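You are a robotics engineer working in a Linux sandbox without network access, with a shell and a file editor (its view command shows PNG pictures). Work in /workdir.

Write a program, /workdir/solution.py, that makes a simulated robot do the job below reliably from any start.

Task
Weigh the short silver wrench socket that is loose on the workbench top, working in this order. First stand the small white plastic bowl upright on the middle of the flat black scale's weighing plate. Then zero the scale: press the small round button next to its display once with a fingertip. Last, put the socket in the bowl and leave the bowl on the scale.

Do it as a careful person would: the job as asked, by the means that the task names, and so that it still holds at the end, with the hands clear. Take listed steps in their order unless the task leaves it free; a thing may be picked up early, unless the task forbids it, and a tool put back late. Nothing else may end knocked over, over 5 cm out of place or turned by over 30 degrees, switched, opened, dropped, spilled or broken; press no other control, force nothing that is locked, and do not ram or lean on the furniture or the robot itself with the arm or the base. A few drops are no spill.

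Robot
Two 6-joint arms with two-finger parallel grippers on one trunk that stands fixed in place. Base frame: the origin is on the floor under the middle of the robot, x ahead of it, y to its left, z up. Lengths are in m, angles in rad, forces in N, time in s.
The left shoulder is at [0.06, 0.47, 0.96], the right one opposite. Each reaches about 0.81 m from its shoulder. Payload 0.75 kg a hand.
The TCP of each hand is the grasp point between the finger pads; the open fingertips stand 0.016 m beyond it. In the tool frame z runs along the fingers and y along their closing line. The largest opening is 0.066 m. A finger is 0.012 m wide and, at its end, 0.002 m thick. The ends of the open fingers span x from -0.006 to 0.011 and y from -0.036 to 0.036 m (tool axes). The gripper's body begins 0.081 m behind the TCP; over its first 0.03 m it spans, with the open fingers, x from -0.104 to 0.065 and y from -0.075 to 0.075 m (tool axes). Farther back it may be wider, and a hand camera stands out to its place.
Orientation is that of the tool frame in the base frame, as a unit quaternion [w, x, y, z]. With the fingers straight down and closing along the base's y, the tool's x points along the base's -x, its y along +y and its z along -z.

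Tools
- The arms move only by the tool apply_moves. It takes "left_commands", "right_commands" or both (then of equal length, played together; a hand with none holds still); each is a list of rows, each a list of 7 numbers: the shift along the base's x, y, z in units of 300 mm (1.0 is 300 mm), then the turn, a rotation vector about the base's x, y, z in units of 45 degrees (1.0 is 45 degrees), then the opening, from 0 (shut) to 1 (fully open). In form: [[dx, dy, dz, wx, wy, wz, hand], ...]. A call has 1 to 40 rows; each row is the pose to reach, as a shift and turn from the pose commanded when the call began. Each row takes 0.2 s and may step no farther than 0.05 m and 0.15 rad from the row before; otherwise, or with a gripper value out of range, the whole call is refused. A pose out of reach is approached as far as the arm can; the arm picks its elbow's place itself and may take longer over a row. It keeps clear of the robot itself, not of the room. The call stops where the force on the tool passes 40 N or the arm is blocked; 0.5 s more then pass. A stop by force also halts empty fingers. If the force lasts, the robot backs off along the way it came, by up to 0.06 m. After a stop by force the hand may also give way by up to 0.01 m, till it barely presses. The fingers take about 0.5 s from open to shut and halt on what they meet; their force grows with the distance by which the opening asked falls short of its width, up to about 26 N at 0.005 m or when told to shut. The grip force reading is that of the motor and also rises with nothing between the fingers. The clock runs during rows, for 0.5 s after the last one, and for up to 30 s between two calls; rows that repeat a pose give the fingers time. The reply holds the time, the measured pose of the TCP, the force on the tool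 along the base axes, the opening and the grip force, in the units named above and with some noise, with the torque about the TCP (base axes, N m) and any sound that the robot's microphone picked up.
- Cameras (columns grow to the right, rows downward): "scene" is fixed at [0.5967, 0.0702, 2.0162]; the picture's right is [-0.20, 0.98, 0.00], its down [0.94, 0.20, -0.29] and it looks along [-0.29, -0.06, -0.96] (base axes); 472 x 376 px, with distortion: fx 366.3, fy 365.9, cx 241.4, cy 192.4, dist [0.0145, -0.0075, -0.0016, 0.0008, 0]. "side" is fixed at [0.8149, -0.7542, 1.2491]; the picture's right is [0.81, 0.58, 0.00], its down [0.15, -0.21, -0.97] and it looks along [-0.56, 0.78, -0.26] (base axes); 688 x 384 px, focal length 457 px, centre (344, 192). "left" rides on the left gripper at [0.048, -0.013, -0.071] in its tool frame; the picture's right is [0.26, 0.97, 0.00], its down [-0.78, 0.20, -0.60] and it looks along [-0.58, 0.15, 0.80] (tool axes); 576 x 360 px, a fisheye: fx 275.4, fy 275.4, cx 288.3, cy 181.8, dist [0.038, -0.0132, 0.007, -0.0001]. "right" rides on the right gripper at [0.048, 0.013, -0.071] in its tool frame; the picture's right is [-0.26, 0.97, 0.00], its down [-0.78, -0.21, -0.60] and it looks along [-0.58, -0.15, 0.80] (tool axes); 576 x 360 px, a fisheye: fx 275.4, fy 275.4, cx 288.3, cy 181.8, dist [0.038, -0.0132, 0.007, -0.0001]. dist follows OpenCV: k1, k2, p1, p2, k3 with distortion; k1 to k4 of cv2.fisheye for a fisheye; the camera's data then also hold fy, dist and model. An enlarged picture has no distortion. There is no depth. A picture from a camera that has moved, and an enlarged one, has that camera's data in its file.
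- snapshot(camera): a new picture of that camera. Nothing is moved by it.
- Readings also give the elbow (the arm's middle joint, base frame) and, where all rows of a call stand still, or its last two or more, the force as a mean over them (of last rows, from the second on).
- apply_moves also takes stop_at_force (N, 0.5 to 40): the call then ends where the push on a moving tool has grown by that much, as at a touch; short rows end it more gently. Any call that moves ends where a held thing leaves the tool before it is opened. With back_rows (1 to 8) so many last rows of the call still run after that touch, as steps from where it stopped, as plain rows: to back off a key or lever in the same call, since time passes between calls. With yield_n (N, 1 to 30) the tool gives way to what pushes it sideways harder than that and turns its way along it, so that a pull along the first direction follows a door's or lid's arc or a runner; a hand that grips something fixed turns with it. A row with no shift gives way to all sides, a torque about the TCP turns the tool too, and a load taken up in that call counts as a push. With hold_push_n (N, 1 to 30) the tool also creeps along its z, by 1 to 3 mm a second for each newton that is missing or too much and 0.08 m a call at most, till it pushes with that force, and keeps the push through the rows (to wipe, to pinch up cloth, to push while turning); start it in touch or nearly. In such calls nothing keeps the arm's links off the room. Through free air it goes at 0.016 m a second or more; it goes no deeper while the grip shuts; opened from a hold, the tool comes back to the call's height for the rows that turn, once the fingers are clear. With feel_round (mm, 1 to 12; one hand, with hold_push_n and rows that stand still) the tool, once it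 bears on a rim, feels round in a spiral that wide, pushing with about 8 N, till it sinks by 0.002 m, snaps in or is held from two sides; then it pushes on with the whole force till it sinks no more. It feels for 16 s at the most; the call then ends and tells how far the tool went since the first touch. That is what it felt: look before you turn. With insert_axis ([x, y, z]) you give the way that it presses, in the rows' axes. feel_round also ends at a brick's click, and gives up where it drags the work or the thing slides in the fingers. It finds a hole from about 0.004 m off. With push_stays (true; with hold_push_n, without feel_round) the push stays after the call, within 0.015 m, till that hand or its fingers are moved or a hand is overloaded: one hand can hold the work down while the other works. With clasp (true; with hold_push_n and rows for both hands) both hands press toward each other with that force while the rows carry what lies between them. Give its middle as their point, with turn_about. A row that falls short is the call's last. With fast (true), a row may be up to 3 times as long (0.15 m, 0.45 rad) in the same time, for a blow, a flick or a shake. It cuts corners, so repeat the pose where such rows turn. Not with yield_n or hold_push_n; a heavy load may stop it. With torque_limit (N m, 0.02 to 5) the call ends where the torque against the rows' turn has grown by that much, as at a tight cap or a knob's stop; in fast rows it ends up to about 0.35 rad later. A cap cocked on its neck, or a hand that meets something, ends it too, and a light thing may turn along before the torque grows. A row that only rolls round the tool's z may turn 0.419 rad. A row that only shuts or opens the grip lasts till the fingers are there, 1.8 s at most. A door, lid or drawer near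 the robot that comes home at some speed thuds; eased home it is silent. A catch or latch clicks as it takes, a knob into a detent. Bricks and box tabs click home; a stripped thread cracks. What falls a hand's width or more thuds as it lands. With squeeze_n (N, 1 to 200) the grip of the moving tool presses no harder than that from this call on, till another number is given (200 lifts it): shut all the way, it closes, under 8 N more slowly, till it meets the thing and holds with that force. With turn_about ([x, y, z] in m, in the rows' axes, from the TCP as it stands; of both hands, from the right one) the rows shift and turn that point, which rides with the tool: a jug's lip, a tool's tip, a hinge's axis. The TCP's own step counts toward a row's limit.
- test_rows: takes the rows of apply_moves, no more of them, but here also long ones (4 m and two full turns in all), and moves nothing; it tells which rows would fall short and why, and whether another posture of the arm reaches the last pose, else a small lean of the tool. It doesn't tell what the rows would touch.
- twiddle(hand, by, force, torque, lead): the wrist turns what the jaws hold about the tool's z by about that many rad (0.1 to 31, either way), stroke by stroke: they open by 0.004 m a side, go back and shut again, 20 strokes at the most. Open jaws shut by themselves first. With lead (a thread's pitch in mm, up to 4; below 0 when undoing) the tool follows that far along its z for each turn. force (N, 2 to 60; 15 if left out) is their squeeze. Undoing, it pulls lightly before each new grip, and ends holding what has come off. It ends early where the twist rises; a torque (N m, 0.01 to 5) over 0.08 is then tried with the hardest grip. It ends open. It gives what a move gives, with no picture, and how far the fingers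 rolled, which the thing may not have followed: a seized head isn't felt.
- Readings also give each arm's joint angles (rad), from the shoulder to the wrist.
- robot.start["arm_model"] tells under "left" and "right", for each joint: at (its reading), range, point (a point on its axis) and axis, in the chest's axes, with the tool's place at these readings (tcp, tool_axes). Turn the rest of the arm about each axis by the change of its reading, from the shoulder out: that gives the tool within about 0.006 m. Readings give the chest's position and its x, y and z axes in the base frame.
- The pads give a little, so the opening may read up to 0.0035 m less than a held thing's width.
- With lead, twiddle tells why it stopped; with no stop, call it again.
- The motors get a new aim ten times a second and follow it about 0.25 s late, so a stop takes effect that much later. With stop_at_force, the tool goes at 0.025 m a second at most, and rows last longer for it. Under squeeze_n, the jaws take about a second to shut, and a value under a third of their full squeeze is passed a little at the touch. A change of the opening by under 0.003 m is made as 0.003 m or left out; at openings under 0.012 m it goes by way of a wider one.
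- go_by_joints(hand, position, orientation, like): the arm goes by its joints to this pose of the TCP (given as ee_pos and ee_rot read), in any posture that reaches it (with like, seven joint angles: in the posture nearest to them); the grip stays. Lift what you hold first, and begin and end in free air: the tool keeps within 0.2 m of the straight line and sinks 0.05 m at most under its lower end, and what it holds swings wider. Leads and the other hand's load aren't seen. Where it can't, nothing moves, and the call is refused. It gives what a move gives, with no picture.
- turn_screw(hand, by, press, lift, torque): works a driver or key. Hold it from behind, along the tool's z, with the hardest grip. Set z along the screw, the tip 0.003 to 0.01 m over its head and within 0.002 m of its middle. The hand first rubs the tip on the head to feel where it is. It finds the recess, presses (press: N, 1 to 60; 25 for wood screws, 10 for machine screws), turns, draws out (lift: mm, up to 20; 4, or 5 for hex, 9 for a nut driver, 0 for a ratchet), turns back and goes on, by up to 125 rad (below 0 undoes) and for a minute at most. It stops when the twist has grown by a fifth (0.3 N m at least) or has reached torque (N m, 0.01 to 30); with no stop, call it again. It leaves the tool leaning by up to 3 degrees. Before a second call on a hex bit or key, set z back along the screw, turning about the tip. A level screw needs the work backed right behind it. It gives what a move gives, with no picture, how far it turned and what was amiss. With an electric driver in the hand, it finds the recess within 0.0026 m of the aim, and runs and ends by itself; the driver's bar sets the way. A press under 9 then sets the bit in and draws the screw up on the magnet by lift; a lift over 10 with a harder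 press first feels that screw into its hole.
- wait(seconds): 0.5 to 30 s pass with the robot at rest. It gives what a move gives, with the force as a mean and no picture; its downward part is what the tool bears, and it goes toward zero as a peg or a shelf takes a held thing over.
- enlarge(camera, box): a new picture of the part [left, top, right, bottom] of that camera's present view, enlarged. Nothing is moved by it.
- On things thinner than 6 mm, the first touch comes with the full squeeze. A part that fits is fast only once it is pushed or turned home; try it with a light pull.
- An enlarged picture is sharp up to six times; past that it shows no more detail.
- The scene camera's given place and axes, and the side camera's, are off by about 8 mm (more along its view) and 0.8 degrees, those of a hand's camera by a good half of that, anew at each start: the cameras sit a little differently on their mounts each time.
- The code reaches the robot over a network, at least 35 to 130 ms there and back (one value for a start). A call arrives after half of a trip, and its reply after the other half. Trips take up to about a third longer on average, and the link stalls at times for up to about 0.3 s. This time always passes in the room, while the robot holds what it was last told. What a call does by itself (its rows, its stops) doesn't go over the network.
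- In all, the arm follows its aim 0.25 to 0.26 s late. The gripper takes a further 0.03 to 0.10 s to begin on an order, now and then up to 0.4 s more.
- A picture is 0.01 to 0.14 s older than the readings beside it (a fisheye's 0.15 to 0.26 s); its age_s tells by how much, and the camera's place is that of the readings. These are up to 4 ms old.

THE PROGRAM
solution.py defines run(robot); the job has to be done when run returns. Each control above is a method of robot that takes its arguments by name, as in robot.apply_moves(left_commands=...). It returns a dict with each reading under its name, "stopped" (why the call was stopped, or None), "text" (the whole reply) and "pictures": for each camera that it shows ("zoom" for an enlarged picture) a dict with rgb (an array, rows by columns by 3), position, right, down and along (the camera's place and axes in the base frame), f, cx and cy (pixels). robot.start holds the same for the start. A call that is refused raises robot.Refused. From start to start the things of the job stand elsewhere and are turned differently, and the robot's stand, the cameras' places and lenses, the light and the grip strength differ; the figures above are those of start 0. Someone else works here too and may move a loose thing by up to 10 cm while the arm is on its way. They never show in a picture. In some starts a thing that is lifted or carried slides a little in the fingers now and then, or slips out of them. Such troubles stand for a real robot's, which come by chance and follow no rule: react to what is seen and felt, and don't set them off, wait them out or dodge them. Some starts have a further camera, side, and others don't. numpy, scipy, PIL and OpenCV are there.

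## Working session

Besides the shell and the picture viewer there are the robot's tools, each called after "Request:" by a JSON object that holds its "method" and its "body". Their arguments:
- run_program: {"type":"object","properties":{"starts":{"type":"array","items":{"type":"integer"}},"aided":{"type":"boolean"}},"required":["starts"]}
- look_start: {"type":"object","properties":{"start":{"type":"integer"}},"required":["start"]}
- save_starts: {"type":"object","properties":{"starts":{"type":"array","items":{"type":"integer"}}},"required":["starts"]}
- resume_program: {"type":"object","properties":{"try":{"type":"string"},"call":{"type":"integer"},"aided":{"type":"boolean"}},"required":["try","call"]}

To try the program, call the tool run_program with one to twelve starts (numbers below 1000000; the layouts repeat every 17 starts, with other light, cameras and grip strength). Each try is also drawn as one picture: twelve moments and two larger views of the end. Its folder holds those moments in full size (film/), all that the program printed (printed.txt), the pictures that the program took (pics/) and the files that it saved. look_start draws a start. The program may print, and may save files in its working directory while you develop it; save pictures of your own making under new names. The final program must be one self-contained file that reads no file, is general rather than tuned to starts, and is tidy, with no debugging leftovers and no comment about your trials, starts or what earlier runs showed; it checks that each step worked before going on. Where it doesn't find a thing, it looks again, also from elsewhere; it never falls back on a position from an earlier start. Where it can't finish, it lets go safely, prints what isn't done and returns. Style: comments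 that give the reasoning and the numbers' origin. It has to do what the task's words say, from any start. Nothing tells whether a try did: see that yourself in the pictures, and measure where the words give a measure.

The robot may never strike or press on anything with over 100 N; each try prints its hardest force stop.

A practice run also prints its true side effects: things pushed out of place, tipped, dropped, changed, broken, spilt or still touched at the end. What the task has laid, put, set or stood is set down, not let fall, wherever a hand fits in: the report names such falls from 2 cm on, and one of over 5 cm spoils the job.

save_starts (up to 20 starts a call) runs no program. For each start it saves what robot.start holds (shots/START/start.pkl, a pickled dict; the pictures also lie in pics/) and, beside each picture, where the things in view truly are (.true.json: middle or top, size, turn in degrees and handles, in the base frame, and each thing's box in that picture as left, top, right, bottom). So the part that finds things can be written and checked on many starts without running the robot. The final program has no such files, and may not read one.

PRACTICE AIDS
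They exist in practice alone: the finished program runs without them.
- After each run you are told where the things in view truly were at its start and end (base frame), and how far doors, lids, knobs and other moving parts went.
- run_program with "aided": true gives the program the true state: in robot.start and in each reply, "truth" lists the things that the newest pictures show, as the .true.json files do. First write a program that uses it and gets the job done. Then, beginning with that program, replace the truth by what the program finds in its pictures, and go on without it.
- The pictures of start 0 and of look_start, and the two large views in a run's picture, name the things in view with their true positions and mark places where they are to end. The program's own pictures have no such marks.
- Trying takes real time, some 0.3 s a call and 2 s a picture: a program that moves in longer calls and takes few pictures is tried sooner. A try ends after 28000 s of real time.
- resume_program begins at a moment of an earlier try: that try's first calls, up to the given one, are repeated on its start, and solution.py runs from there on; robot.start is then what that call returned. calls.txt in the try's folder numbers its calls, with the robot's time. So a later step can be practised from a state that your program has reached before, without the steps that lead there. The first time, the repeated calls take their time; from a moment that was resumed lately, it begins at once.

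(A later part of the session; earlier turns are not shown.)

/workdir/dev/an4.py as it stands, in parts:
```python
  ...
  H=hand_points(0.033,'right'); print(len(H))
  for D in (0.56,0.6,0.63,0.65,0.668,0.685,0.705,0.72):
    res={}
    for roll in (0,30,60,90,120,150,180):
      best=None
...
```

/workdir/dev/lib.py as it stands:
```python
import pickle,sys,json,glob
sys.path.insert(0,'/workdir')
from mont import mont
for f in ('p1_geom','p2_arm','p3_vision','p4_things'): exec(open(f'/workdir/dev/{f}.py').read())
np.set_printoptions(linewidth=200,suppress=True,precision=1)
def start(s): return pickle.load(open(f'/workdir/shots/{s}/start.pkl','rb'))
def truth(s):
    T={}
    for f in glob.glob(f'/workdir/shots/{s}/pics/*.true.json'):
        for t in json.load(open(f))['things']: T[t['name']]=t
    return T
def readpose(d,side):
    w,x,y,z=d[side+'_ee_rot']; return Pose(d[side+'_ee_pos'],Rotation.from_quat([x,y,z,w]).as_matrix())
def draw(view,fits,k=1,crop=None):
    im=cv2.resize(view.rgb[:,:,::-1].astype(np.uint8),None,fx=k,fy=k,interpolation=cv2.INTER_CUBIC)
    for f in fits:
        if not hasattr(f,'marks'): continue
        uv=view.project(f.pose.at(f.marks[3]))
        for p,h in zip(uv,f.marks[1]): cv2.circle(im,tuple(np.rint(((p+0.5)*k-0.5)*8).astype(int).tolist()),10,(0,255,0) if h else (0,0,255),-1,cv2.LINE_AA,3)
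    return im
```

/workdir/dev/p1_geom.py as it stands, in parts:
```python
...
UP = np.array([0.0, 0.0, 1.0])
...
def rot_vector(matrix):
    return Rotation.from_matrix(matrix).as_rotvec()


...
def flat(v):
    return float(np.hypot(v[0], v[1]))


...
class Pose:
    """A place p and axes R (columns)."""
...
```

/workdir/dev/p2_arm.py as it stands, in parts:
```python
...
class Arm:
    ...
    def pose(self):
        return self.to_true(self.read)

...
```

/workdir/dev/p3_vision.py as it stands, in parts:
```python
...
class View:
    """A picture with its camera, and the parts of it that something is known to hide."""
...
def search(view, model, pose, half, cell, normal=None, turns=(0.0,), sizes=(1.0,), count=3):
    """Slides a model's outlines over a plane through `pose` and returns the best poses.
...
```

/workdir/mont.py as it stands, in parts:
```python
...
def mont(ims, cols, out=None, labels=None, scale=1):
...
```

View /workdir/start0/pics/000_scene.png

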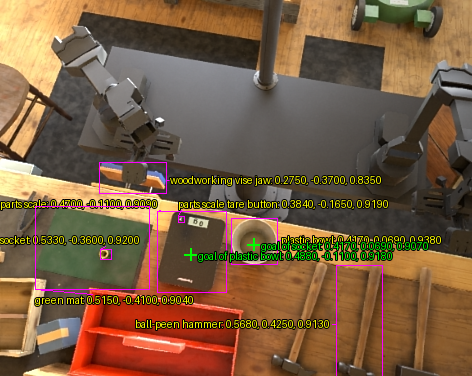

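```bash
cd /workdir/dev; cat view.py; cat ../mont.py; cat ../summ.py; ls ../runs/007_start0 ../runs/007_start5 ../runs/006_start1; python -c "
import pickle
L=pickle.load(open('../runs/007_start0/log.pkl','rb'))
for d in L: print(d['tag'],[k for k in d], type(d['side']))
print({k:(v if k!='rgb' else v.shape) for k,v in L[0]['raw'].items()})
print({k:(v if k!='rgb' else v.shape) for k,v in L[0]['scene'].items()})
"; cat ../runs/007_start0/log.txt | head -80
```

```text
import pickle,sys,numpy as np
sys.path.insert(0,'..')
from mont import mont
L=pickle.load(open(sys.argv[1]+'/log.pkl','rb')); key=sys.argv[2]; sc=float(sys.argv[3]); cols=int(sys.argv[4]); tags=sys.argv[5:]
S=[d for d in L if key in d and (not tags or d['tag'] in tags)]
mont([d[key]['rgb'][:,:,::-1].copy() for d in S],cols,'../m.png',[d['tag'] for d in S],sc)
import cv2, numpy as np, sys
def mont(ims, cols, out=None, labels=None, scale=1):
    ims=[cv2.imread(i) if isinstance(i,str) else i for i in ims]
    ims=[cv2.cvtColor(i,cv2.COLOR_GRAY2BGR) if i.ndim==2 else i for i in ims]
    if scale!=1: ims=[cv2.resize(i,None,fx=scale,fy=scale,interpolation=cv2.INTER_AREA if scale<1 else cv2.INTER_CUBIC) for i in ims]
    h=max(i.shape[0] for i in ims); w=max(i.shape[1] for i in ims)
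    rows=(len(ims)+cols-1)//cols
    M=np.zeros((rows*h,cols*w,3),np.uint8)
    for k,i in enumerate(ims):
        r,c=divmod(k,cols); M[r*h:r*h+i.shape[0],c*w:c*w+i.shape[1]]=i
        if labels: cv2.putText(M,str(labels[k]),(c*w+3,r*h+14),0,0.45,(0,255,255),1)
    if out: cv2.imwrite(out,M)
    return M
if __name__=='__main__':
    cols=int(sys.argv[2]); sc=float(sys.argv[3]); f=sys.argv[4:]
    mont(f,cols,sys.argv[1],[x.split('/')[-3][-9:]+' '+x.split('/')[-1] if x.count('/')>=2 else x for x in f],sc)
import pickle, json, numpy as np, cv2, sys, glob
def truth(s):
    T={}
    for f in glob.glob(f'shots/{s}/pics/*.true.json'):
        for t in json.load(open(f))['things']: T[t['name']]=t
    return T
if __name__=='__main__':
  for s in map(int,sys.argv[1:]):
    T=truth(s)
    print(s)
    for n,t in T.items():
        print('    ',n,{k:v for k,v in t.items() if k in('centre','top','size','yaw','tilt','foot_top_z')})
../runs/006_start1:
calls.txt
film
film.png
pics
printed.txt
solution.py
views.pkl

../runs/007_start0:
calls.txt
film
film.png
log.pkl
log.txt
pics
printed.txt
solution.py

../runs/007_start5:
calls.txt
film
film.png
log.pkl
log.txt
pics
printed.txt
solution.py
bowl70 ['tag', 'side', 'read', 'width', 'q', 'force', 'raw', 'truth', 'zoom', 'scene'] <class 'str'>
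bowl40 ['tag', 'side', 'read', 'width', 'q', 'force', 'raw', 'truth', 'zoom', 'scene'] <class 'str'>
bowl0 ['tag', 'side', 'read', 'width', 'q', 'force', 'raw', 'truth', 'zoom'] <class 'str'>
bowlgrip ['tag', 'side', 'read', 'width', 'q', 'force', 'raw', 'truth', 'zoom'] <class 'dict'>
lifted ['tag', 'side', 'read', 'width', 'q', 'force', 'raw', 'truth', 'zoom', 'scene'] <class 'dict'>
over ['tag', 'side', 'read', 'width', 'q', 'force', 'raw', 'truth', 'zoom', 'scene'] <class 'dict'>
down ['tag', 'side', 'read', 'width', 'q', 'force', 'raw', 'truth', 'zoom'] <class 'dict'>
left ['tag', 'side', 'read', 'width', 'q', 'force', 'raw', 'truth', 'zoom', 'scene'] <class 'str'>
btn60open ['tag', 'side', 'read', 'width', 'q', 'force', 'raw', 'truth', 'zoom'] <class 'str'>
btn60 ['tag', 'side', 'read', 'width', 'q', 'force', 'raw', 'truth', 'zoom'] <class 'str'>
btn20 ['tag', 'side', 'read', 'width', 'q', 'force', 'raw', 'truth', 'zoom'] <class 'dict'>
pressed ['tag', 'side', 'read', 'width', 'q', 'force', 'raw', 'truth', 'zoom'] <class 'dict'>
after ['tag', 'side', 'read', 'width', 'q', 'force', 'raw', 'truth', 'zoom', 'scene'] <class 'str'>
sock90 ['tag', 'side', 'read', 'width', 'q', 'force', 'raw', 'truth', 'zoom', 'scene'] <class 'str'>
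sock40 ['tag', 'side', 'read', 'width', 'q', 'force', 'raw', 'truth', 'zoom'] <class 'str'>
sock0 ['tag', 'side', 'read', 'width', 'q', 'force', 'raw', 'truth', 'zoom'] <class 'dict'>
socklift ['tag', 'side', 'read', 'width', 'q', 'force', 'raw', 'truth', 'zoom'] <class 'str'>
hover ['tag', 'side', 'read', 'width', 'q', 'force', 'raw', 'truth', 'zoom', 'scene'] <class 'str'>
inside ['tag', 'side', 'read', 'width', 'q', 'force', 'raw', 'truth', 'zoom', 'scene'] <class 'dict'>
out ['tag', 'side', 'read', 'width', 'q', 'force', 'raw', 'truth', 'zoom', 'scene'] <class 'str'>
{'position': array([0.3164, 0.1081, 1.1128]), 'right': array([-0.9504, -0.227 , -0.2126]), 'down': array([-0.2416,  0.9693,  0.0452]), 'along': array([ 0.1958,  0.0943, -0.9761]), 'f': 275.4, 'cx': 288.3, 'cy': 181.8, 'fy': 275.4, 'dist': array([ 0.038 , -0.0132,  0.007 , -0.0001]), 'model': 'fisheye', 'age_s': 0.229, 'rgb': (360, 576, 3)}
{'position': array([0.5967, 0.0702, 2.0162]), 'right': array([-0.2049,  0.9788,  0.    ]), 'down': array([ 0.9353,  0.1958, -0.2946]), 'along': array([-0.2884, -0.0604, -0.9556]), 'f': 1272.6, 'cx': 115.9, 'cy': 123.2, 'age_s': 0.097, 'rgb': (376, 472, 3)}
  swing None [-2.7  1.   5. ] [ 0.1 -1.   0.3] [ 0.  4. -0.  2.  4. -2.]
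  swing None [-0.6 -0.9  6. ] [ 0.9 -1.   0. ] [-21.  -3.  -9.   0.   0. -15.]
(np.float64(1.3557990137899913), np.float64(3.141592653589793), np.float64(0.5235987755982988), 1)
  swing None [-0.5  0.4  1.4] [-0.3 -0.3  0.2] [ -3. -17.  -4.  18.  21. -18.]
bowl70 w 0.0659 F [-0.3 -1.6  6.4] [('plastic bowl', [0.417, 0.069, 0.938], 0), ('socket', [0.533, -0.36, 0.92], 0)]
  line None [-0.5 -1.1  0.7] [ 0.1 -0.3  0.1] [ -9. -16.  -6.  18.  19. -18.]
bowl40 w 0.05 F [-7.5 10.7 -1.1] [('plastic bowl', [0.417, 0.069, 0.938], 0), ('socket', [0.533, -0.36, 0.92], 0)]
  line None [1.1 1.9 0. ] [ 0.2 -0.1  0.4] [ -9. -14.  -4.  29.  21. -28.]
bowl0 w 0.05 F [-7.8 10.2 -0.7] [('plastic bowl', [0.417, 0.069, 0.938], 0), ('socket', [0.533, -0.36, 0.92], 0)]
bowlgrip w 0.0043 F [-5.   7.6  0.8] [('plastic bowl', [0.42, 0.077, 0.942], 5), ('socket', [0.533, -0.36, 0.92], 0)]
  line None [ 0.8 -0.8 -1.3] [0.3 0.2 0.1] [ -9. -21. -11.  32.  27. -31.]
lifted w 0.0043 F [ 0.1 -1.1 -9.1] [('plastic bowl', [0.419, 0.075, 0.98], 5), ('socket', [0.533, -0.36, 0.92], 0)]
  line None [ 1.2 -1.1 -1.8] [-0.1  0.4 -0.9] [ -3. -40. -41.  12.  41. -10.]
over w 0.0043 F [-13.4  21.   -5.7] [('plastic bowl', [0.488, -0.106, 0.975], 4), ('socket', [0.533, -0.36, 0.92], 0)]
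  line None [-1.2 -0.2  2.1] [-0.1 -0.3 -0.3] [ -5. -32. -32.  13.  35.  -6.]
down w 0.0043 F [ 17.5 -26.3   7.3] [('plastic bowl', [0.487, -0.105, 0.96], 5), ('socket', [0.533, -0.36, 0.92], 0)]
  line None [  0.1   1.1 -10.7] [0.7 0.9 0.1] [ -2. -38. -14.   6.  29.  -5.]
left w 0.0302 F [ 12.1 -19.8   1.8] [('plastic bowl', [0.487, -0.105, 0.956], 0), ('socket', [0.533, -0.36, 0.92], 0)]
  swing None [-3.6  0.   5.8] [-0.1 -3.8 -0.3] [ 1.  7.  6.  4. -3.  3.]
  swing None [-0.8  1.3 -1.2] [ 0.1 -0.4  0.3] [ 3. -4. -1.  0. -5. -2.]
btn60open w 0.0659 F [-3.9 -2.8  2.1] [('plastic bowl', [0.487, -0.105, 0.956], 0), ('socket', [0.533, -0.36, 0.92], 0)]
btn60 w 0.0 F [-2.9 -2.5  1.9] [('plastic bowl', [0.487, -0.105, 0.956], 0), ('socket', [0.533, -0.36, 0.92], 0)]
  line None [-1.6 -4.7 -4.5] [-0.4  0.4 -0.2] [ -2.   0.  19.   0. -12.  -3.]
btn20 w 0.0 F [0.  0.3 5.3] [('plastic bowl', [0.487, -0.105, 0.956], 0), ('socket', [0.533, -0.36, 0.92], 0)]
  line None [ 0.1 -1.  -0.5] [-0.2  0.2  0. ] [-2. -1. 18.  0. -7. -3.]
0.004 [1.4 1.8 6.9] [-0.0]
  line None [ 0.3 -0.4  0.4] [ 0.1 -0.1 -0.1] [-2. -1. 18.  0. -7. -3.]
0 [2.4 0.9 7.7] [0.0012]
  line None [ 0.5 -0.3  3.2] [ 0.3 -0.2  0. ] [-2. -1. 18.  0. -7. -3.]
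-0.004 [ 4.6  2.6 14.6] [0.002]
  line None [0.9 0.1 7.2] [ 0.4 -0.4 -0.1] [-2. -1. 18.  0. -7. -3.]
-0.008 [ 2.9  1.7 21. ] [0.002]
pressed w 0.0 F [ 2.7  1.2 20.3] [('plastic bowl', [0.487, -0.105, 0.956], 0), ('socket', [0.533, -0.36, 0.92], 0)]
  line None [-0.5  0.1  1.4] [-0.  -0.1 -0.1] [-0.  1. 17. -3. -4.  2.]
after w 0.0 F [ 1.   0.  -8.5] [('plastic bowl', [0.487, -0.105, 0.956], 0), ('socket', [0.533, -0.36, 0.92], 0)]
  swing None [-1.  -2.8  0. ] [ 0.   0.1 -0.1] [ -4.  -1.  16.  19.  -3. -16.]
sock90 w 0.0659 F [-16.2  -3.7  -5.3] [('plastic bowl', [0.487, -0.105, 0.956], 0), ('socket', [0.533, -0.36, 0.92], 0)]
  line None [ 1.  -2.4 -0.4] [-0.5  0.1 -0.1] [ -7.  -5.  11.  12.   3. -16.]
sock40 w 0.0659 F [ 2.8 -0.3  7. ] [('plastic bowl', [0.487, -0.105, 0.956], 0), ('socket', [0.533, -0.36, 0.92], 0)]
  line None [-0.5  1.  -0.4] [ 0.1 -0.  -0.1] [ -5.  -4.  14.  14.  -0. -16.]
sock0 w 0.0659 F [1.9 0.4 6.3] [('plastic bowl', [0.487, -0.105, 0.956], 0), ('socket', [0.533, -0.36, 0.92], 0)]
  line None [ 1.   1.  -3.3] [ 0.4  0.2 -0.2] [ -5. -11.  14.  14.  -5. -16.]
socklift w 0.0259 F [ 1.3  1.3 -8.9] [('plastic bowl', [0.487, -0.105, 0.956], 0), ('socket', [0.527, -0.36, 0.999], 1)]
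  swing None [ 0.5 -1.8 -3.4] [ 0.1 -0.4  0.2] [ -4.  -2.  33.   9. -17.  -9.]
hover w 0.0259 F [2.4 3.8 6.6] [('plastic bowl', [0.487, -0.105, 0.956], 0), ('socket', [0.482, -0.11, 1.022], 0)]
  line None [-0.2 -1.2 -0.4] [-0.2  0.1 -0.2] [ -4.  -1.  35.   9. -15.  -7.]
inside w 0.0259 F [3.8 1.9 4.4] [('plastic bowl', [0.487, -0.105, 0.956], 0), ('socket', [0.499, -0.096, 0.938], 1)]
  line None [ 2.7  1.4 -3. ] [-0.2  0.5 -0. ] [ -4. -23.   5.  12.   1.  -8.]
out w 0.0338 F [ 0.2  1.1 -9.3] [('plastic bowl', [0.487, -0.105, 0.956], 0), ('socket', [0.499, -0.096, 0.936], 0)]
  swing None [-4.  -3.3  7.7] [ 0.  -1.3 -0.6] [-21.   6. -11.  12.  14. -15.]
```

```bash
cd /workdir/dev; python view.py ../runs/007_start0 raw 0.7 4; cp ../m.png ../m1.png; python view.py ../runs/007_start0 scene 0.7 4
```

```text
(no output)
```

View /workdir/m1.png

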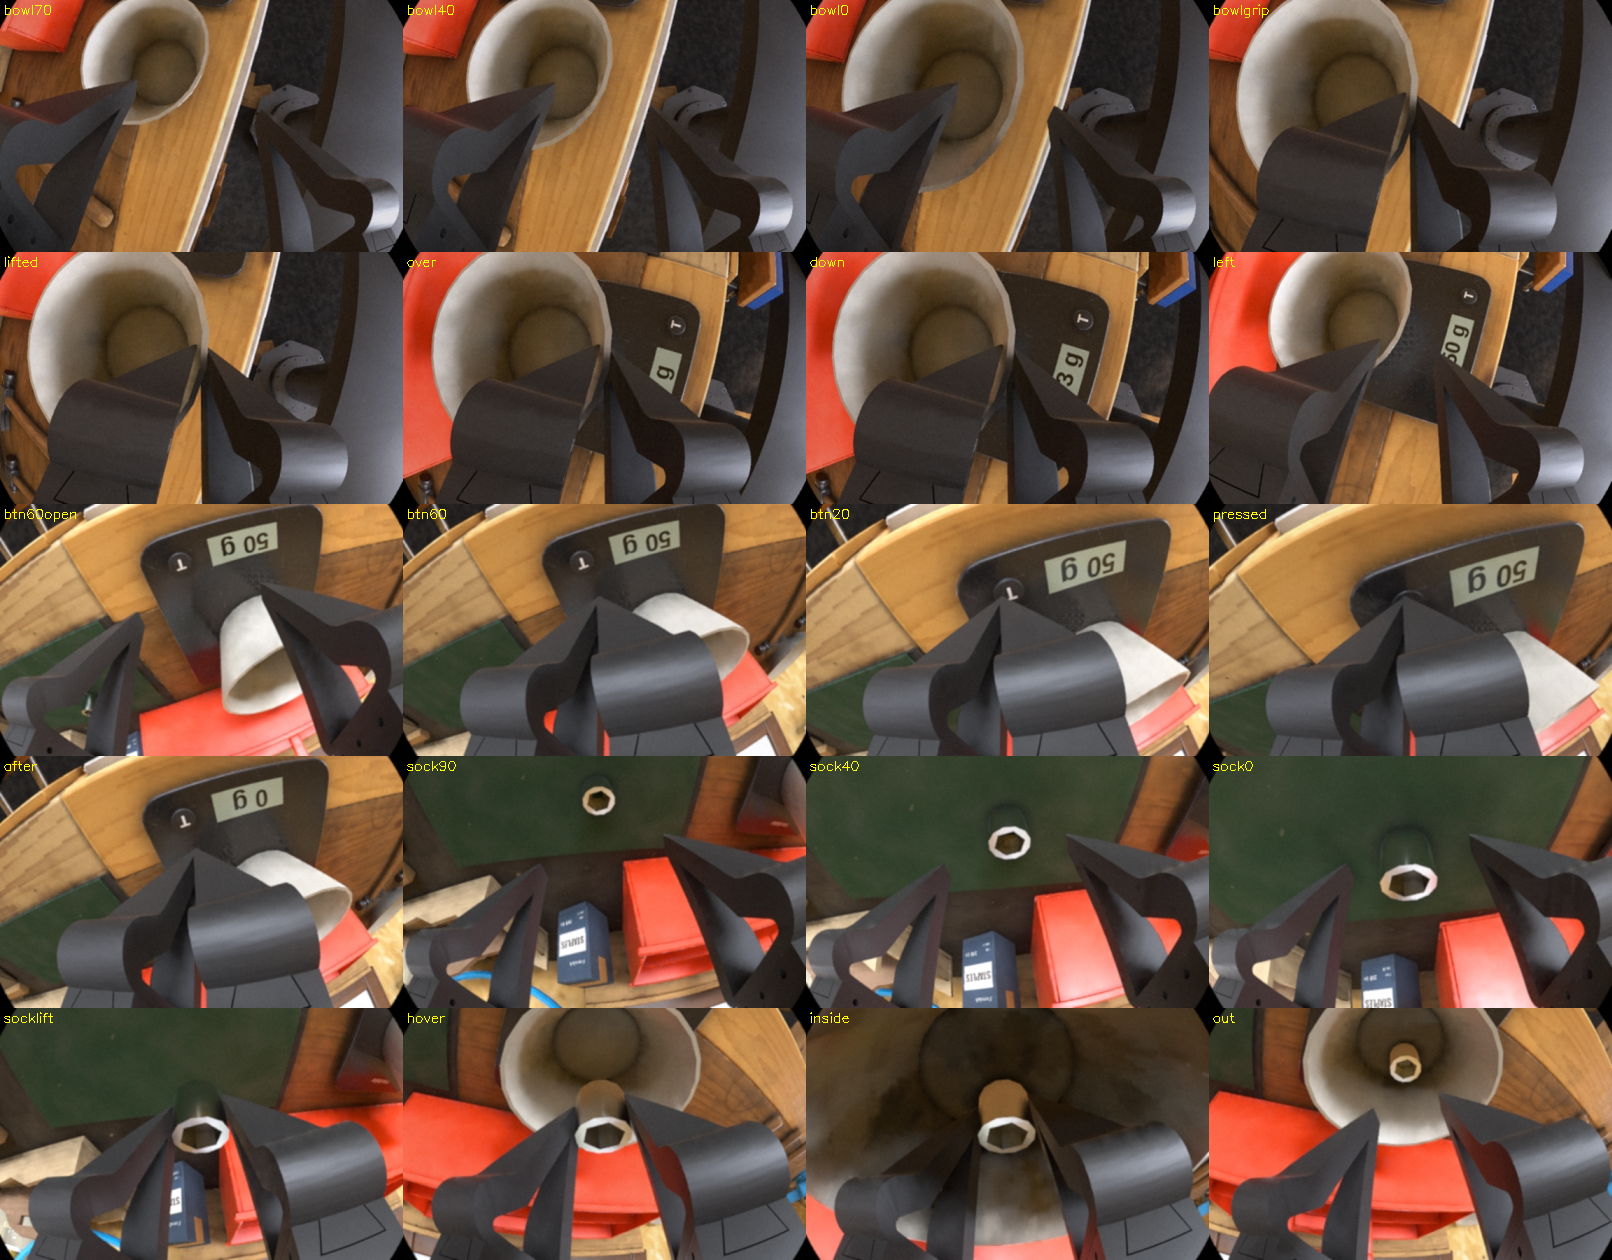

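View /workdir/m.png

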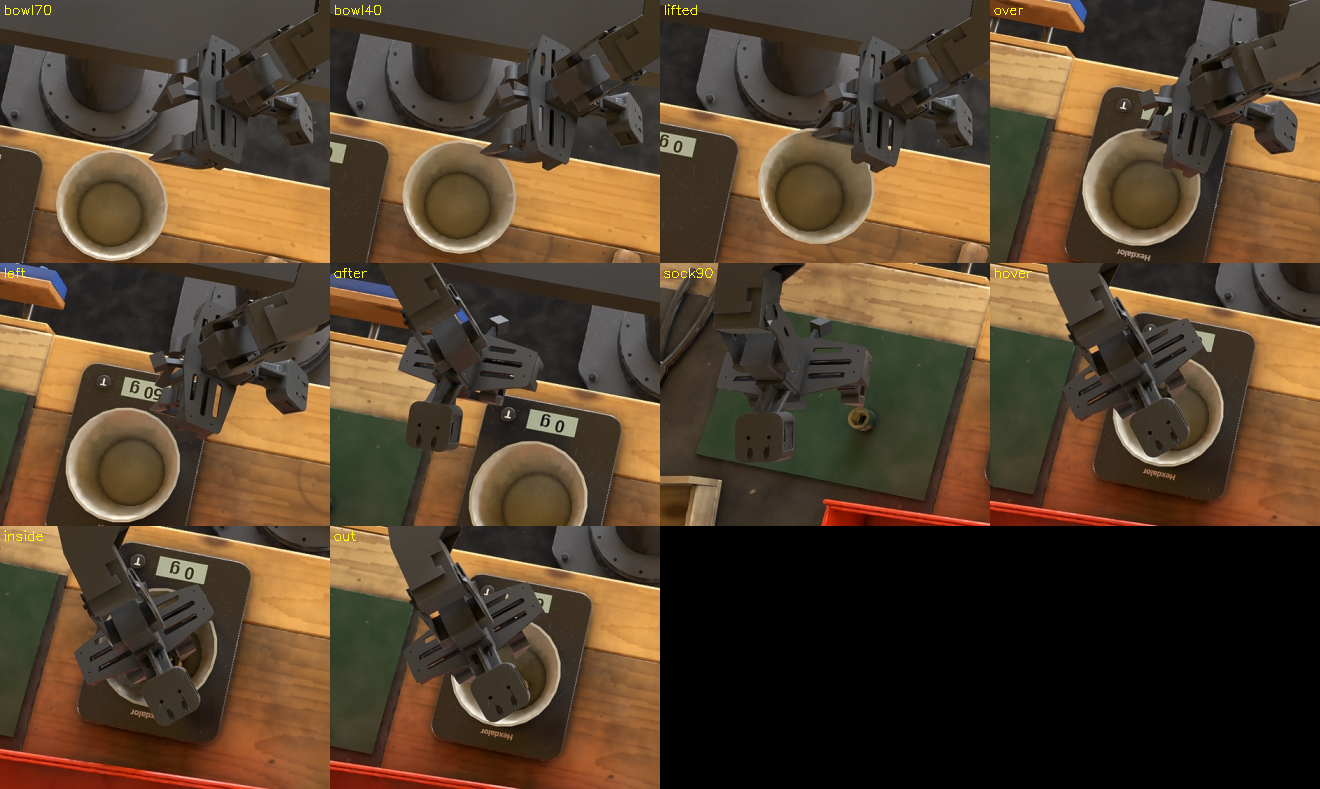

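```bash
cd /workdir/dev; python -c "
from lib import *
np.set_printoptions(precision=3)
for s in range(17):
    T=truth(s); g=lambda n,k='centre': np.array(T[n][k][:2]) if n in T else np.array([np.nan]*2)
    sc=g('parts scale'); pan=sc+[0.018,0]; b=g('plastic bowl'); so=g('socket')
    D=lambda p,y: np.hypot(p[0]-0.06,p[1]-y)
    print(s,sc,'bowl',b-sc,'sock',so-sc,'L: pan %.3f bowl %.3f sock %.3f R: pan %.3f bowl %.3f sock %.3f'%(D(pan,.47),D(b,.47),D(so,.47),D(pan,-.47),D(b,-.47),D(so,-.47)))
mont([start(s)['pictures']['scene']['rgb'][:,:,::-1].copy() for s in range(16)],4,'../m.png',list(range(16)),0.85)
"; sed -i 's/for roll in (0,30,60,90,120,150,180)/for roll in (0,20,140,155,165,180)/; s/for D in (0.56,0.6,0.63,0.65,0.668,0.685,0.705,0.72)/for D in (0.63,0.668,0.705)/' an4.py; time python an4.py
```

```text
0 [ 0.47 -0.11] bowl [-0.053  0.179] sock [ 0.063 -0.25 ] L: pan 0.721 bowl 0.537 sock 0.955 R: pan 0.559 bowl 0.647 sock 0.486
1 [ 0.47 -0.06] bowl [-0.039  0.192] sock [ 0.062 -0.249] L: pan 0.681 bowl 0.502 sock 0.911 R: pan 0.593 bowl 0.707 sock 0.499
2 [ 0.47 -0.06] bowl [-0.006  0.18 ] sock [ 0.081 -0.226] L: pan 0.681 bowl 0.535 sock 0.901 R: pan 0.593 bowl 0.715 sock 0.524
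3 [ 0.57 -0.06] bowl [-0.058  0.189] sock [ 0.091 -0.283] L: pan 0.748 bowl 0.566 sock 1.011 R: pan 0.668 bowl 0.750 sock 0.614
4 [0.47 0.09] bowl [-0.009  0.184] sock [ 0.098 -0.251] L: pan 0.572 bowl 0.446 sock 0.810 R: pan 0.705 bowl 0.845 sock 0.595
5 [ 0.52 -0.06] bowl [-0.043  0.194] sock [ 0.093 -0.289] L: pan 0.714 bowl 0.536 sock 0.988 R: pan 0.630 bowl 0.734 sock 0.566
6 [0.47 0.09] bowl [-0.036  0.168] sock [ 0.004 -0.222] L: pan 0.572 bowl 0.430 sock 0.731 R: pan 0.705 bowl 0.818 sock 0.534
7 [ 0.52 -0.11] bowl [0.02  0.176] sock [ 0.082 -0.306] L: pan 0.752 bowl 0.627 sock 1.039 R: pan 0.598 bowl 0.720 sock 0.545
8 [ 0.52 -0.06] bowl [-0.067  0.184] sock [ 0.068 -0.246] L: pan 0.714 bowl 0.524 sock 0.939 R: pan 0.630 bowl 0.712 sock 0.553
9 [0.47 0.09] bowl [-0.028  0.198] sock [ 0.082 -0.344] L: pan 0.572 bowl 0.423 sock 0.875 R: pan 0.705 bowl 0.849 sock 0.537
10 [0.47 0.09] bowl [-0.043  0.171] sock [ 0.088 -0.261] L: pan 0.572 bowl 0.422 sock 0.812 R: pan 0.705 bowl 0.818 sock 0.581
11 [ 0.52 -0.06] bowl [0.038 0.188] sock [-0.015 -0.193] L: pan 0.714 bowl 0.604 sock 0.849 R: pan 0.630 bowl 0.778 sock 0.495
12 [ 0.52 -0.11] bowl [0.045 0.192] sock [ 0.112 -0.318] L: pan 0.752 bowl 0.637 sock 1.065 R: pan 0.598 bowl 0.748 sock 0.574
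13 [ 0.52 -0.01] bowl [0.026 0.177] sock [ 0.012 -0.191] L: pan 0.677 bowl 0.573 sock 0.820 R: pan 0.663 bowl 0.801 sock 0.543
14 [0.47 0.09] bowl [0.015 0.172] sock [-0.029 -0.251] L: pan 0.572 bowl 0.473 sock 0.737 R: pan 0.705 bowl 0.846 sock 0.491
15 [0.47 0.09] bowl [-0.074  0.186] sock [ 0.037 -0.295] L: pan 0.572 bowl 0.388 sock 0.810 R: pan 0.705 bowl 0.818 sock 0.520
16 [ 0.57 -0.01] bowl [-0.03   0.176] sock [ 0.006 -0.318] L: pan 0.714 bowl 0.568 sock 0.950 R: pan 0.700 bowl 0.797 sock 0.535
704
0.63 {0: (0.004, 22.0, 0.02, 0.0053), 20: (0.002, 22.0, 0.02, 0.0054), 140: (0.002, 22.0, 0.024, 0.0063), 155: (0.0, 22.0, 0.024, 0.0057), 165: (0.0, 22.0, 0.024, 0.0056), 180: (0.0, 22.0, 0.024, 0.0057)}
0.668 {0: (0.024, 34.0, 0.02, 0.0056), 20: (0.03, 36.0, 0.024, 0.0054), 140: (0.034, 34.0, 0.024, 0.0051), 155: (0.032, 34.0, 0.024, 0.0053), 165: (0.03, 34.0, 0.024, 0.0058), 180: (0.024, 34.0, 0.024, 0.0054)}
0.705 {0: (0.038, 38.0, -0.004, 0.0064), 20: (0.048, 40.0, 0.0, 0.0066), 140: None, 155: None, 165: (0.048, 46.0, 0.024, 0.006), 180: (0.04, 44.0, 0.02, 0.0053)}
real	0m1.931s
user	0m2.087s
sys	0m0.048s
```

View /workdir/m.png

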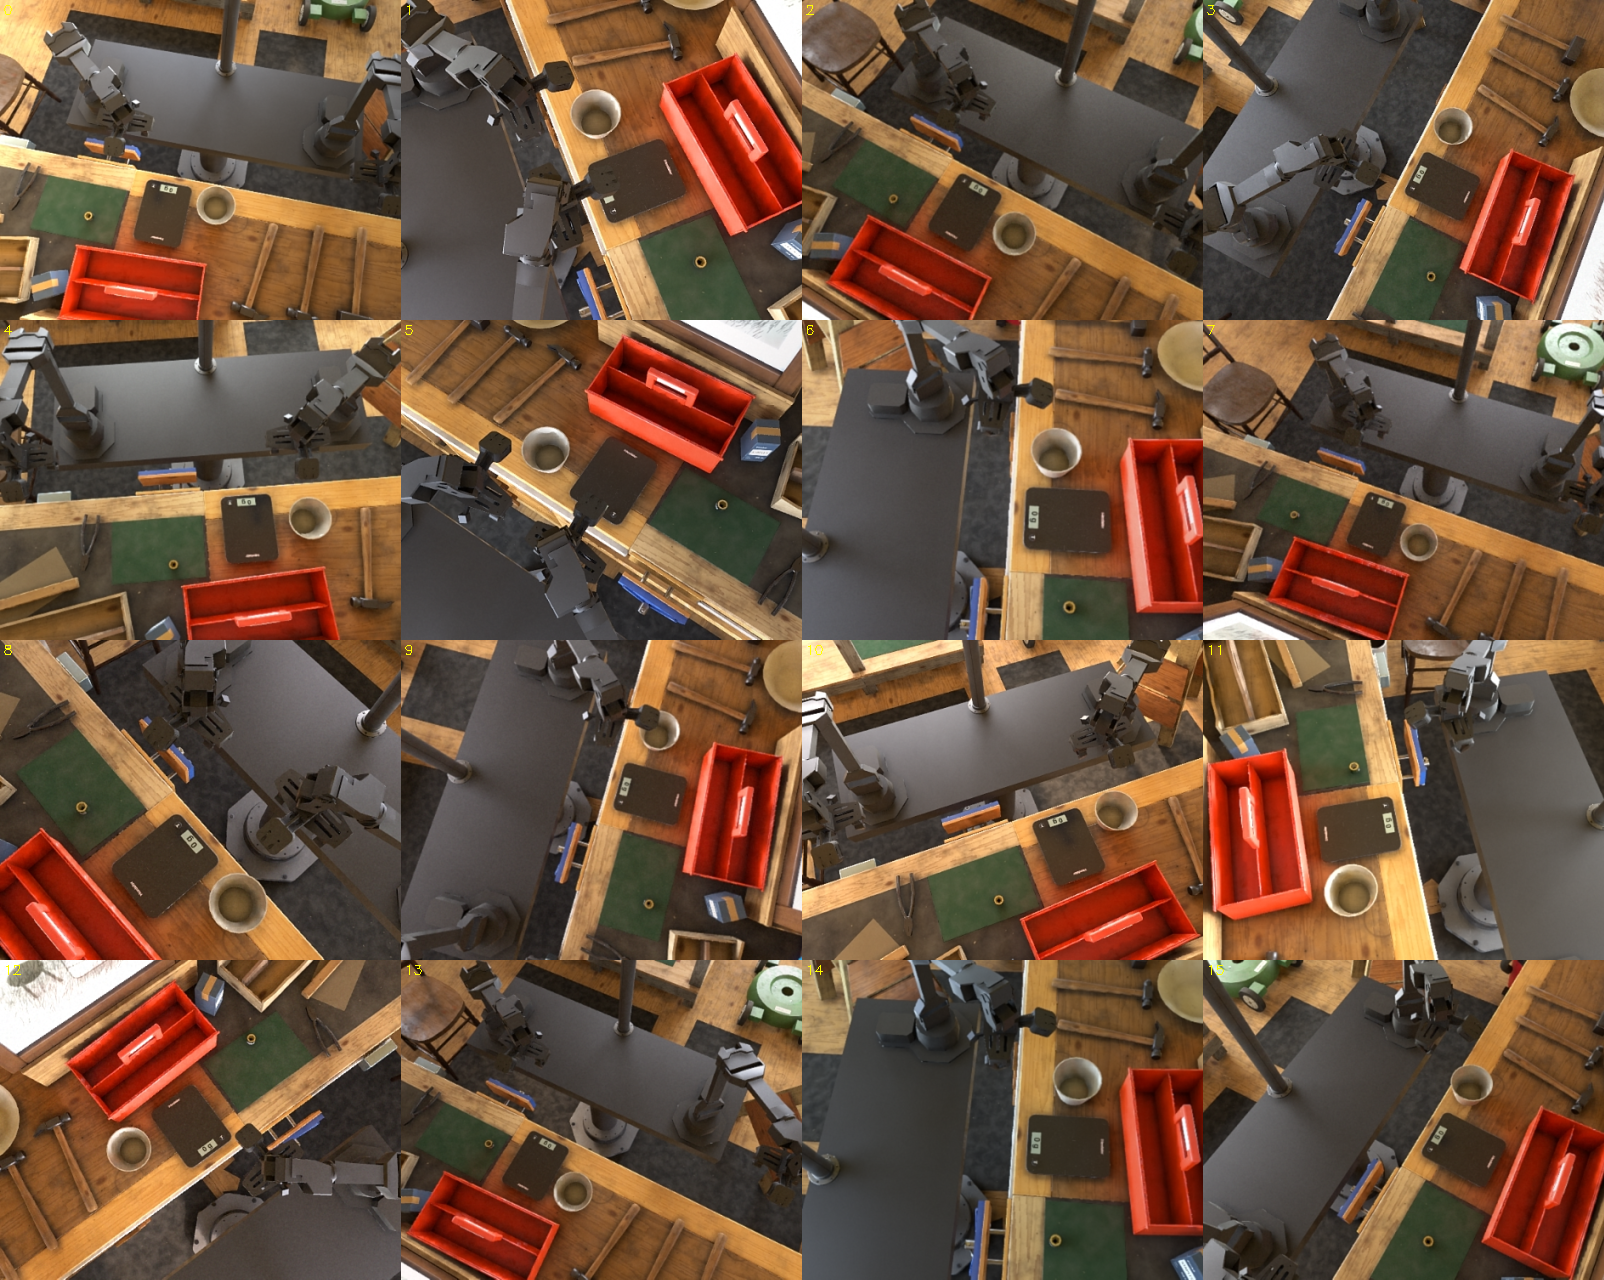

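```bash
cd /workdir/dev; cat > t_scene.py <<'E'
from lib import *
import time
for s in range(20):
    d=start(s); T=truth(s); v=View(d['pictures']['scene']); t0=time.time()
    c=search(v,scale_model,Pose([0.55,0,0.92]),(0.3,0.5),0.006,UP,np.radians(np.arange(0,360,10)),(0.94,1,1.06),count=4)
    F=sorted((Fit(v,scale_model,p,0.015,0.002,(0.03,(0.015,0.015,0.2))) for p in c),key=lambda f:-f.score); t1=time.time()
    f=F[0]; e=f.pose.p-T['parts scale']['centre']-[0,0,0.009]; z=f.pose.p[2]-0.018
    out=f'{s} scale {e*1e3} yaw {np.degrees(rot_vector(f.pose.R))} {f.score:.2f} {F[-1].score:.2f} t {t1-t0:.1f}'
    c=search(v,bowl_model,Pose([0.55,0,z+0.076]),(0.3,0.6),0.004,UP,count=5)
    F=sorted((Fit(v,bowl_model,p,0.012,0.002,((0.03,0.03,0.004),0.02)) for p in c),key=lambda f:-f.score); t2=time.time()
    k=[i for i,f in enumerate(F) if flat(f.pose.p-T['plastic bowl']['centre']-e)<0.02]
    out+=f' | bowl {k} {(F[0].pose.p-T["plastic bowl"]["centre"]-e-[0,0,.038])*1e3} {F[0].score:.2f} {F[1].score:.2f}'
    c=search(v,round_socket_model,Pose([0.55,0,z+0.03]),(0.3,0.6),0.002,UP,count=8); t3=time.time()
    k=[i for i,p in enumerate(c) if flat(p.p-T['socket']['centre']-e)<0.02]
    print(out,'| sock',k,f'{t3-t2:.1f}')
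E
python t_scene.py
```

```text
0 scale [ -1.4  -1.4 -24.8] yaw [-0.1 -0.1  0.8] 0.97 0.42 t 0.3 | bowl [0] [ 0.9 -0.1  2.1] 0.44 0.39 | sock [0] 0.4
1 scale [  8.5   5.2 -23.6] yaw [  -0.6    0.3 -179.3] 0.61 0.29 t 0.3 | bowl [0] [2.8 1.9 2.1] 0.51 0.36 | sock [0] 0.4
2 scale [ -4.2   9.  -24.8] yaw [ 0.  -0.  -0.3] 0.91 0.42 t 0.3 | bowl [1] [-144.8 -348.5    0.2] 0.51 0.42 | sock [0] 0.4
3 scale [-12.5 -12.2  -7.5] yaw [-0.   0.1  0.2] 0.93 0.45 t 0.3 | bowl [0] [ 0.  -1.8  3.1] 0.60 0.47 | sock [0] 0.4
4 scale [ -3.7  -4.8 -22.4] yaw [ 0.1 -0.1  0.5] 0.93 0.39 t 0.3 | bowl [0] [ 0.9 -1.4  2.4] 0.57 0.42 | sock [0] 0.4
5 scale [ 17.    2.9 -17.4] yaw [   0.8   -0.8 -179.5] 0.55 0.36 t 0.3 | bowl [0] [-6.9  0.9  4.8] 0.63 0.43 | sock [0] 0.4
6 scale [  1.6 -14.2  -8.9] yaw [-0.3 -0.2 -1. ] 0.76 0.39 t 0.3 | bowl [0] [-4.2 -4.8  6.2] 0.81 0.33 | sock [0] 0.4
7 scale [ -4.   17.7 -26.8] yaw [-0.  -0.   0.2] 0.98 0.47 t 0.2 | bowl [0] [ 1.9 -1.8  2.2] 0.46 0.44 | sock [0] 0.4
8 scale [ 19.3 -14.5 -25.4] yaw [-0.1  0.   0.2] 0.98 0.43 t 0.3 | bowl [0] [0.5 2.4 4. ] 0.43 0.42 | sock [0] 0.4
9 scale [10.7 10.3 -8.9] yaw [-0.  0. -0.] 0.93 0.34 t 0.3 | bowl [0] [-0.4 -3.3  2.4] 0.62 0.43 | sock [0] 0.4
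10 scale [-17.3   5.6 -18.1] yaw [ 0.3 -0.2  0.2] 0.94 0.40 t 0.3 | bowl [0] [0.7 3.8 2.1] 0.53 0.39 | sock [0] 0.4
11 scale [ 20.8  -0.2 -23.7] yaw [ 0.  -0.1 -0.2] 0.86 0.28 t 0.3 | bowl [0] [-1.8  2.   6.5] 0.61 0.42 | sock [0] 0.4
12 scale [ 10.7   4.5 -15.5] yaw [ 0.1 -0.   0.5] 0.95 0.36 t 0.3 | bowl [0] [-3.2  3.   5.3] 0.58 0.40 | sock [0, 3] 0.4
13 scale [ -3.4   2.7 -23.3] yaw [-0.2  0.1  0.9] 0.94 0.35 t 0.2 | bowl [0] [0.4 5.  3.5] 0.49 0.34 | sock [0] 0.4
14 scale [12.4  0.7  4.5] yaw [-0.3 -0.2 -0.9] 0.78 0.43 t 0.3 | bowl [0] [-2.5 -0.4  3.5] 0.76 0.38 | sock [0] 0.4
15 scale [  2.6  13.1 -19.3] yaw [ 0.1 -0.  -0. ] 0.85 0.35 t 0.2 | bowl [0] [-2.   3.9  4.7] 0.61 0.30 | sock [0] 0.4
16 scale [-10.5   3.2 -10.9] yaw [-0.2  0.   0.3] 0.96 0.53 t 0.2 | bowl [1] [-163.3   36.3    0.2] 0.53 0.47 | sock [0] 0.4
17 scale [ -3.9   4.1 -21. ] yaw [-0.   0.   0.1] 0.93 0.36 t 0.3 | bowl [0] [-0.9  4.1  4. ] 0.47 0.31 | sock [0] 0.4
18 scale [  6.2 -11.5 -13.4] yaw [-0.5 -0.2  0.4] 0.94 0.44 t 0.3 | bowl [0] [3.  3.2 2.7] 0.43 0.38 | sock [0] 0.4
19 scale [ 18.3   0.7 -23.1] yaw [ 0.  -0.  -0.3] 0.98 0.37 t 0.3 | bowl [0] [1.3 5.2 4.4] 0.50 0.41 | sock [0] 0.4
```

```bash
cd /workdir/dev; cat > t_zoom.py <<'E'
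from lib import *
ims=[];lab=[]
for s in (1,6):
    D=pickle.load(open(f'../runs/006_start{s}/views.pkl','rb')); T=D['T']; print(D.keys())
    v=View(D['scale']); f=Fit(v,scale_model,Pose(np.array(T['parts scale']['centre'])+[0,0,.009]),0.03,0.001,(0.03,(0.015,0.015,0.2))); e=f.pose.p-T['parts scale']['centre']-[0,0,.009]
    print('scale',e*1e3,f.seen,f.match); ims.append(draw(v,[f]))
    for k,m,h,tol in (('bowl',bowl_model,0.038,0.0012),('socket',round_socket_model,0.014,0.0006)):
        v=View(D[k]); p=Pose(np.array(T['plastic bowl' if k=='bowl' else k]['centre'])+[0,0,h]+e)
        c=search(v,m,p,(0.03,0.03),0.002 if k=='bowl' else 0.0007,UP)
        f=Fit(v,m,c[0],4*tol,tol,(0.02,0.02)); print(k,(f.pose.p-p.p)*1e3,f.seen,f.match,f.hits); ims.append(draw(v,[f]))
L=pickle.load(open('../runs/007_start0/log.pkl','rb'))+pickle.load(open('../runs/007_start5/log.pkl','rb'))
for d in L:
    if d['tag'] in('bowl70','left','lifted'):
        T={t['name']:t for t in d['truth']}
        v=View(d['scene']); p=Pose(np.array(T['plastic bowl']['centre'])+[0,0,.038])
        c=search(v,bowl_model,p,(0.04,0.04),0.002,UP)
        f=Fit(v,bowl_model,c[0],0.005,0.0012,(0.02,0.02)); print(d['tag'],(f.pose.p-p.p)*1e3,f.seen,f.match,f.hits); ims.append(draw(v,[f]))
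mont(ims,4,'../m.png',None,0.85)
E
python t_zoom.py
```

```text
dict_keys(['T', 'scale', 'disp', 'bowl', 'socket', 'bowl_s', 'socket_s', 'scene', 'side'])
scale [  8.3   3.1 -12.8] 1.0 0.9591836734693877
bowl [ -4.2 -10.   27.4] 1.0 0.9444444444444444 [1.  0.7 1.  1. ]
socket [-5.  -1.7 28.3] 1.0 0.8095238095238095 [1.  0.6]
dict_keys(['T', 'scale', 'disp', 'bowl', 'socket', 'bowl_s', 'socket_s', 'scene', 'side'])
scale [  2.5  -3.8 -31.6] 1.0 0.9081632653061225
bowl [-4.  -1.3  6.1] 1.0 0.8444444444444444 [0.9 0.8 1.  0.3]
socket [-2.8 -6.4 32.7] 1.0 0.8333333333333334 [1.  0.6]
bowl70 [ 2.7  0.6 13. ] 1.0 1.0 [1.]
lifted [0.6 2.5 9.5] 1.0 0.8194444444444444 [0.8]
left [ 4.   5.1 12.6] 1.0 1.0 [1.]
bowl70 [ 5.1 -3.4  8.2] 0.5 0.9777777777777777 [0.5 0.3 1.  0. ]
lifted [  9.    6.2 -12.9] 1.0 0.6 [0.8 0.1 1.  0. ]
left [ 7.3 -0.   7.3] 1.0 1.0 [1. 1. 1. 1.]
```

View /workdir/m.png

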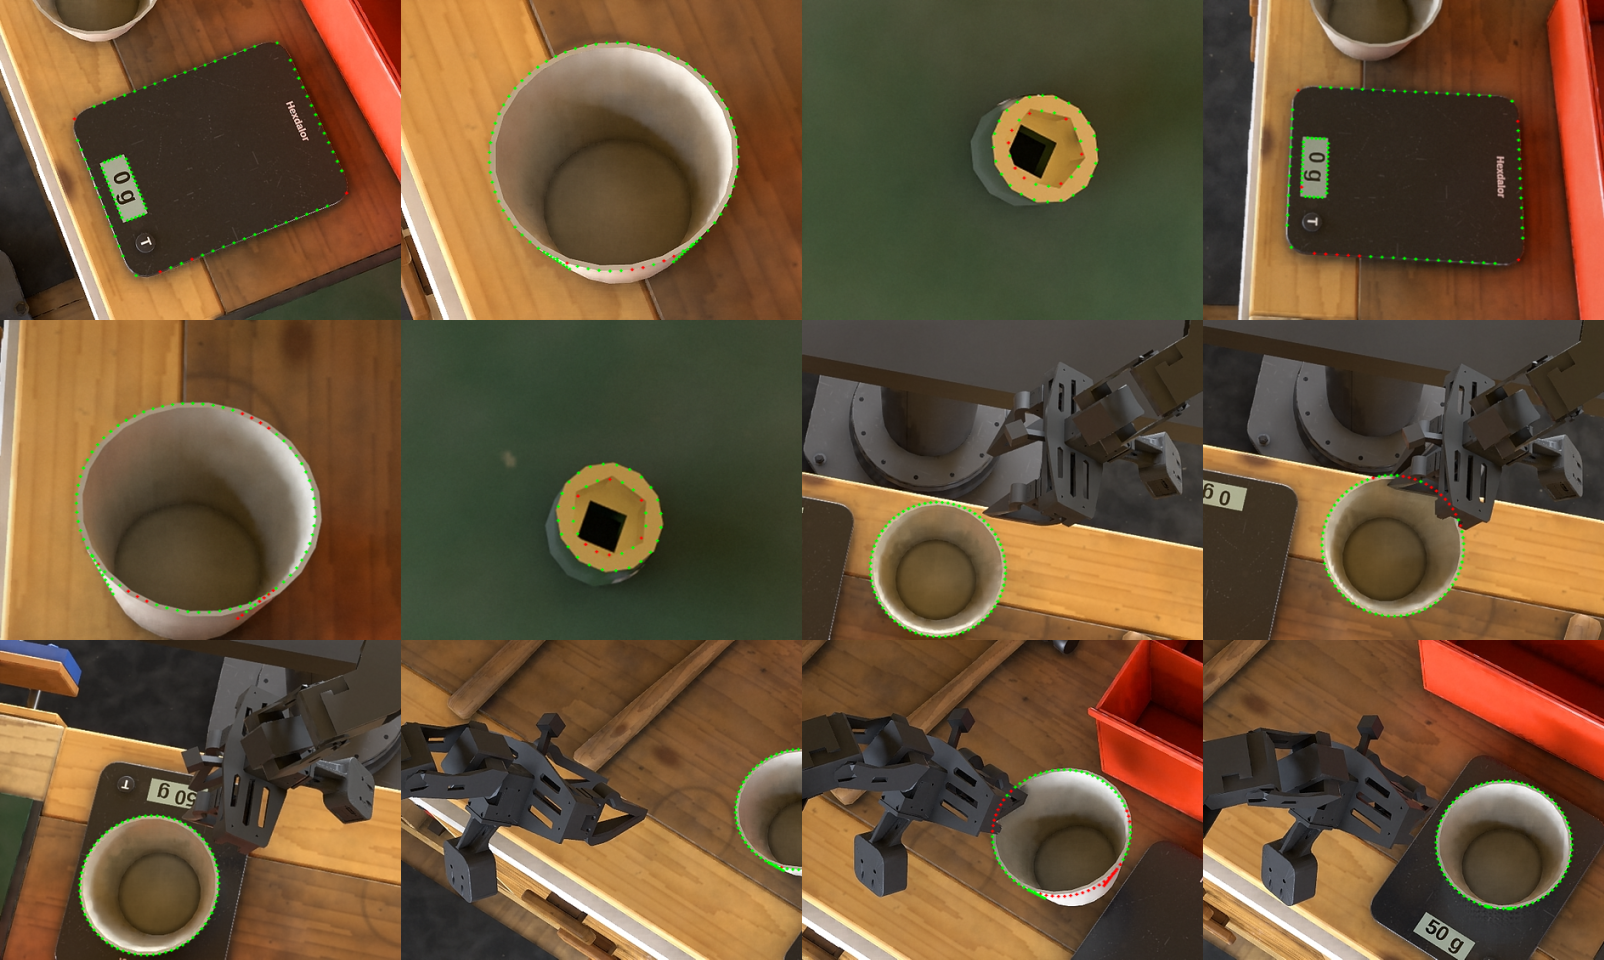

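```bash
cd /workdir/dev; cat > t2.py <<'E'
from lib import *
L0=pickle.load(open('../runs/007_start0/log.pkl','rb'));L5=pickle.load(open('../runs/007_start5/log.pkl','rb'))
g=lambda L,t:[d for d in L if d['tag']==t][0]
ims=[g(L0,'btn60open')['zoom']['rgb'],g(L5,'btn60open')['zoom']['rgb'],g(L5,'left')['zoom']['rgb'],g(L0,'btn20')['side']['rgb'],g(L5,'btn20')['side']['rgb'],pickle.load(open('../runs/006_start6/views.pkl','rb'))['disp']['rgb']]
mont([i[:,:,::-1].copy() for i in ims],3,'../m.png',None,0.8)
E
python t2.py
```

```text
(no output)
```

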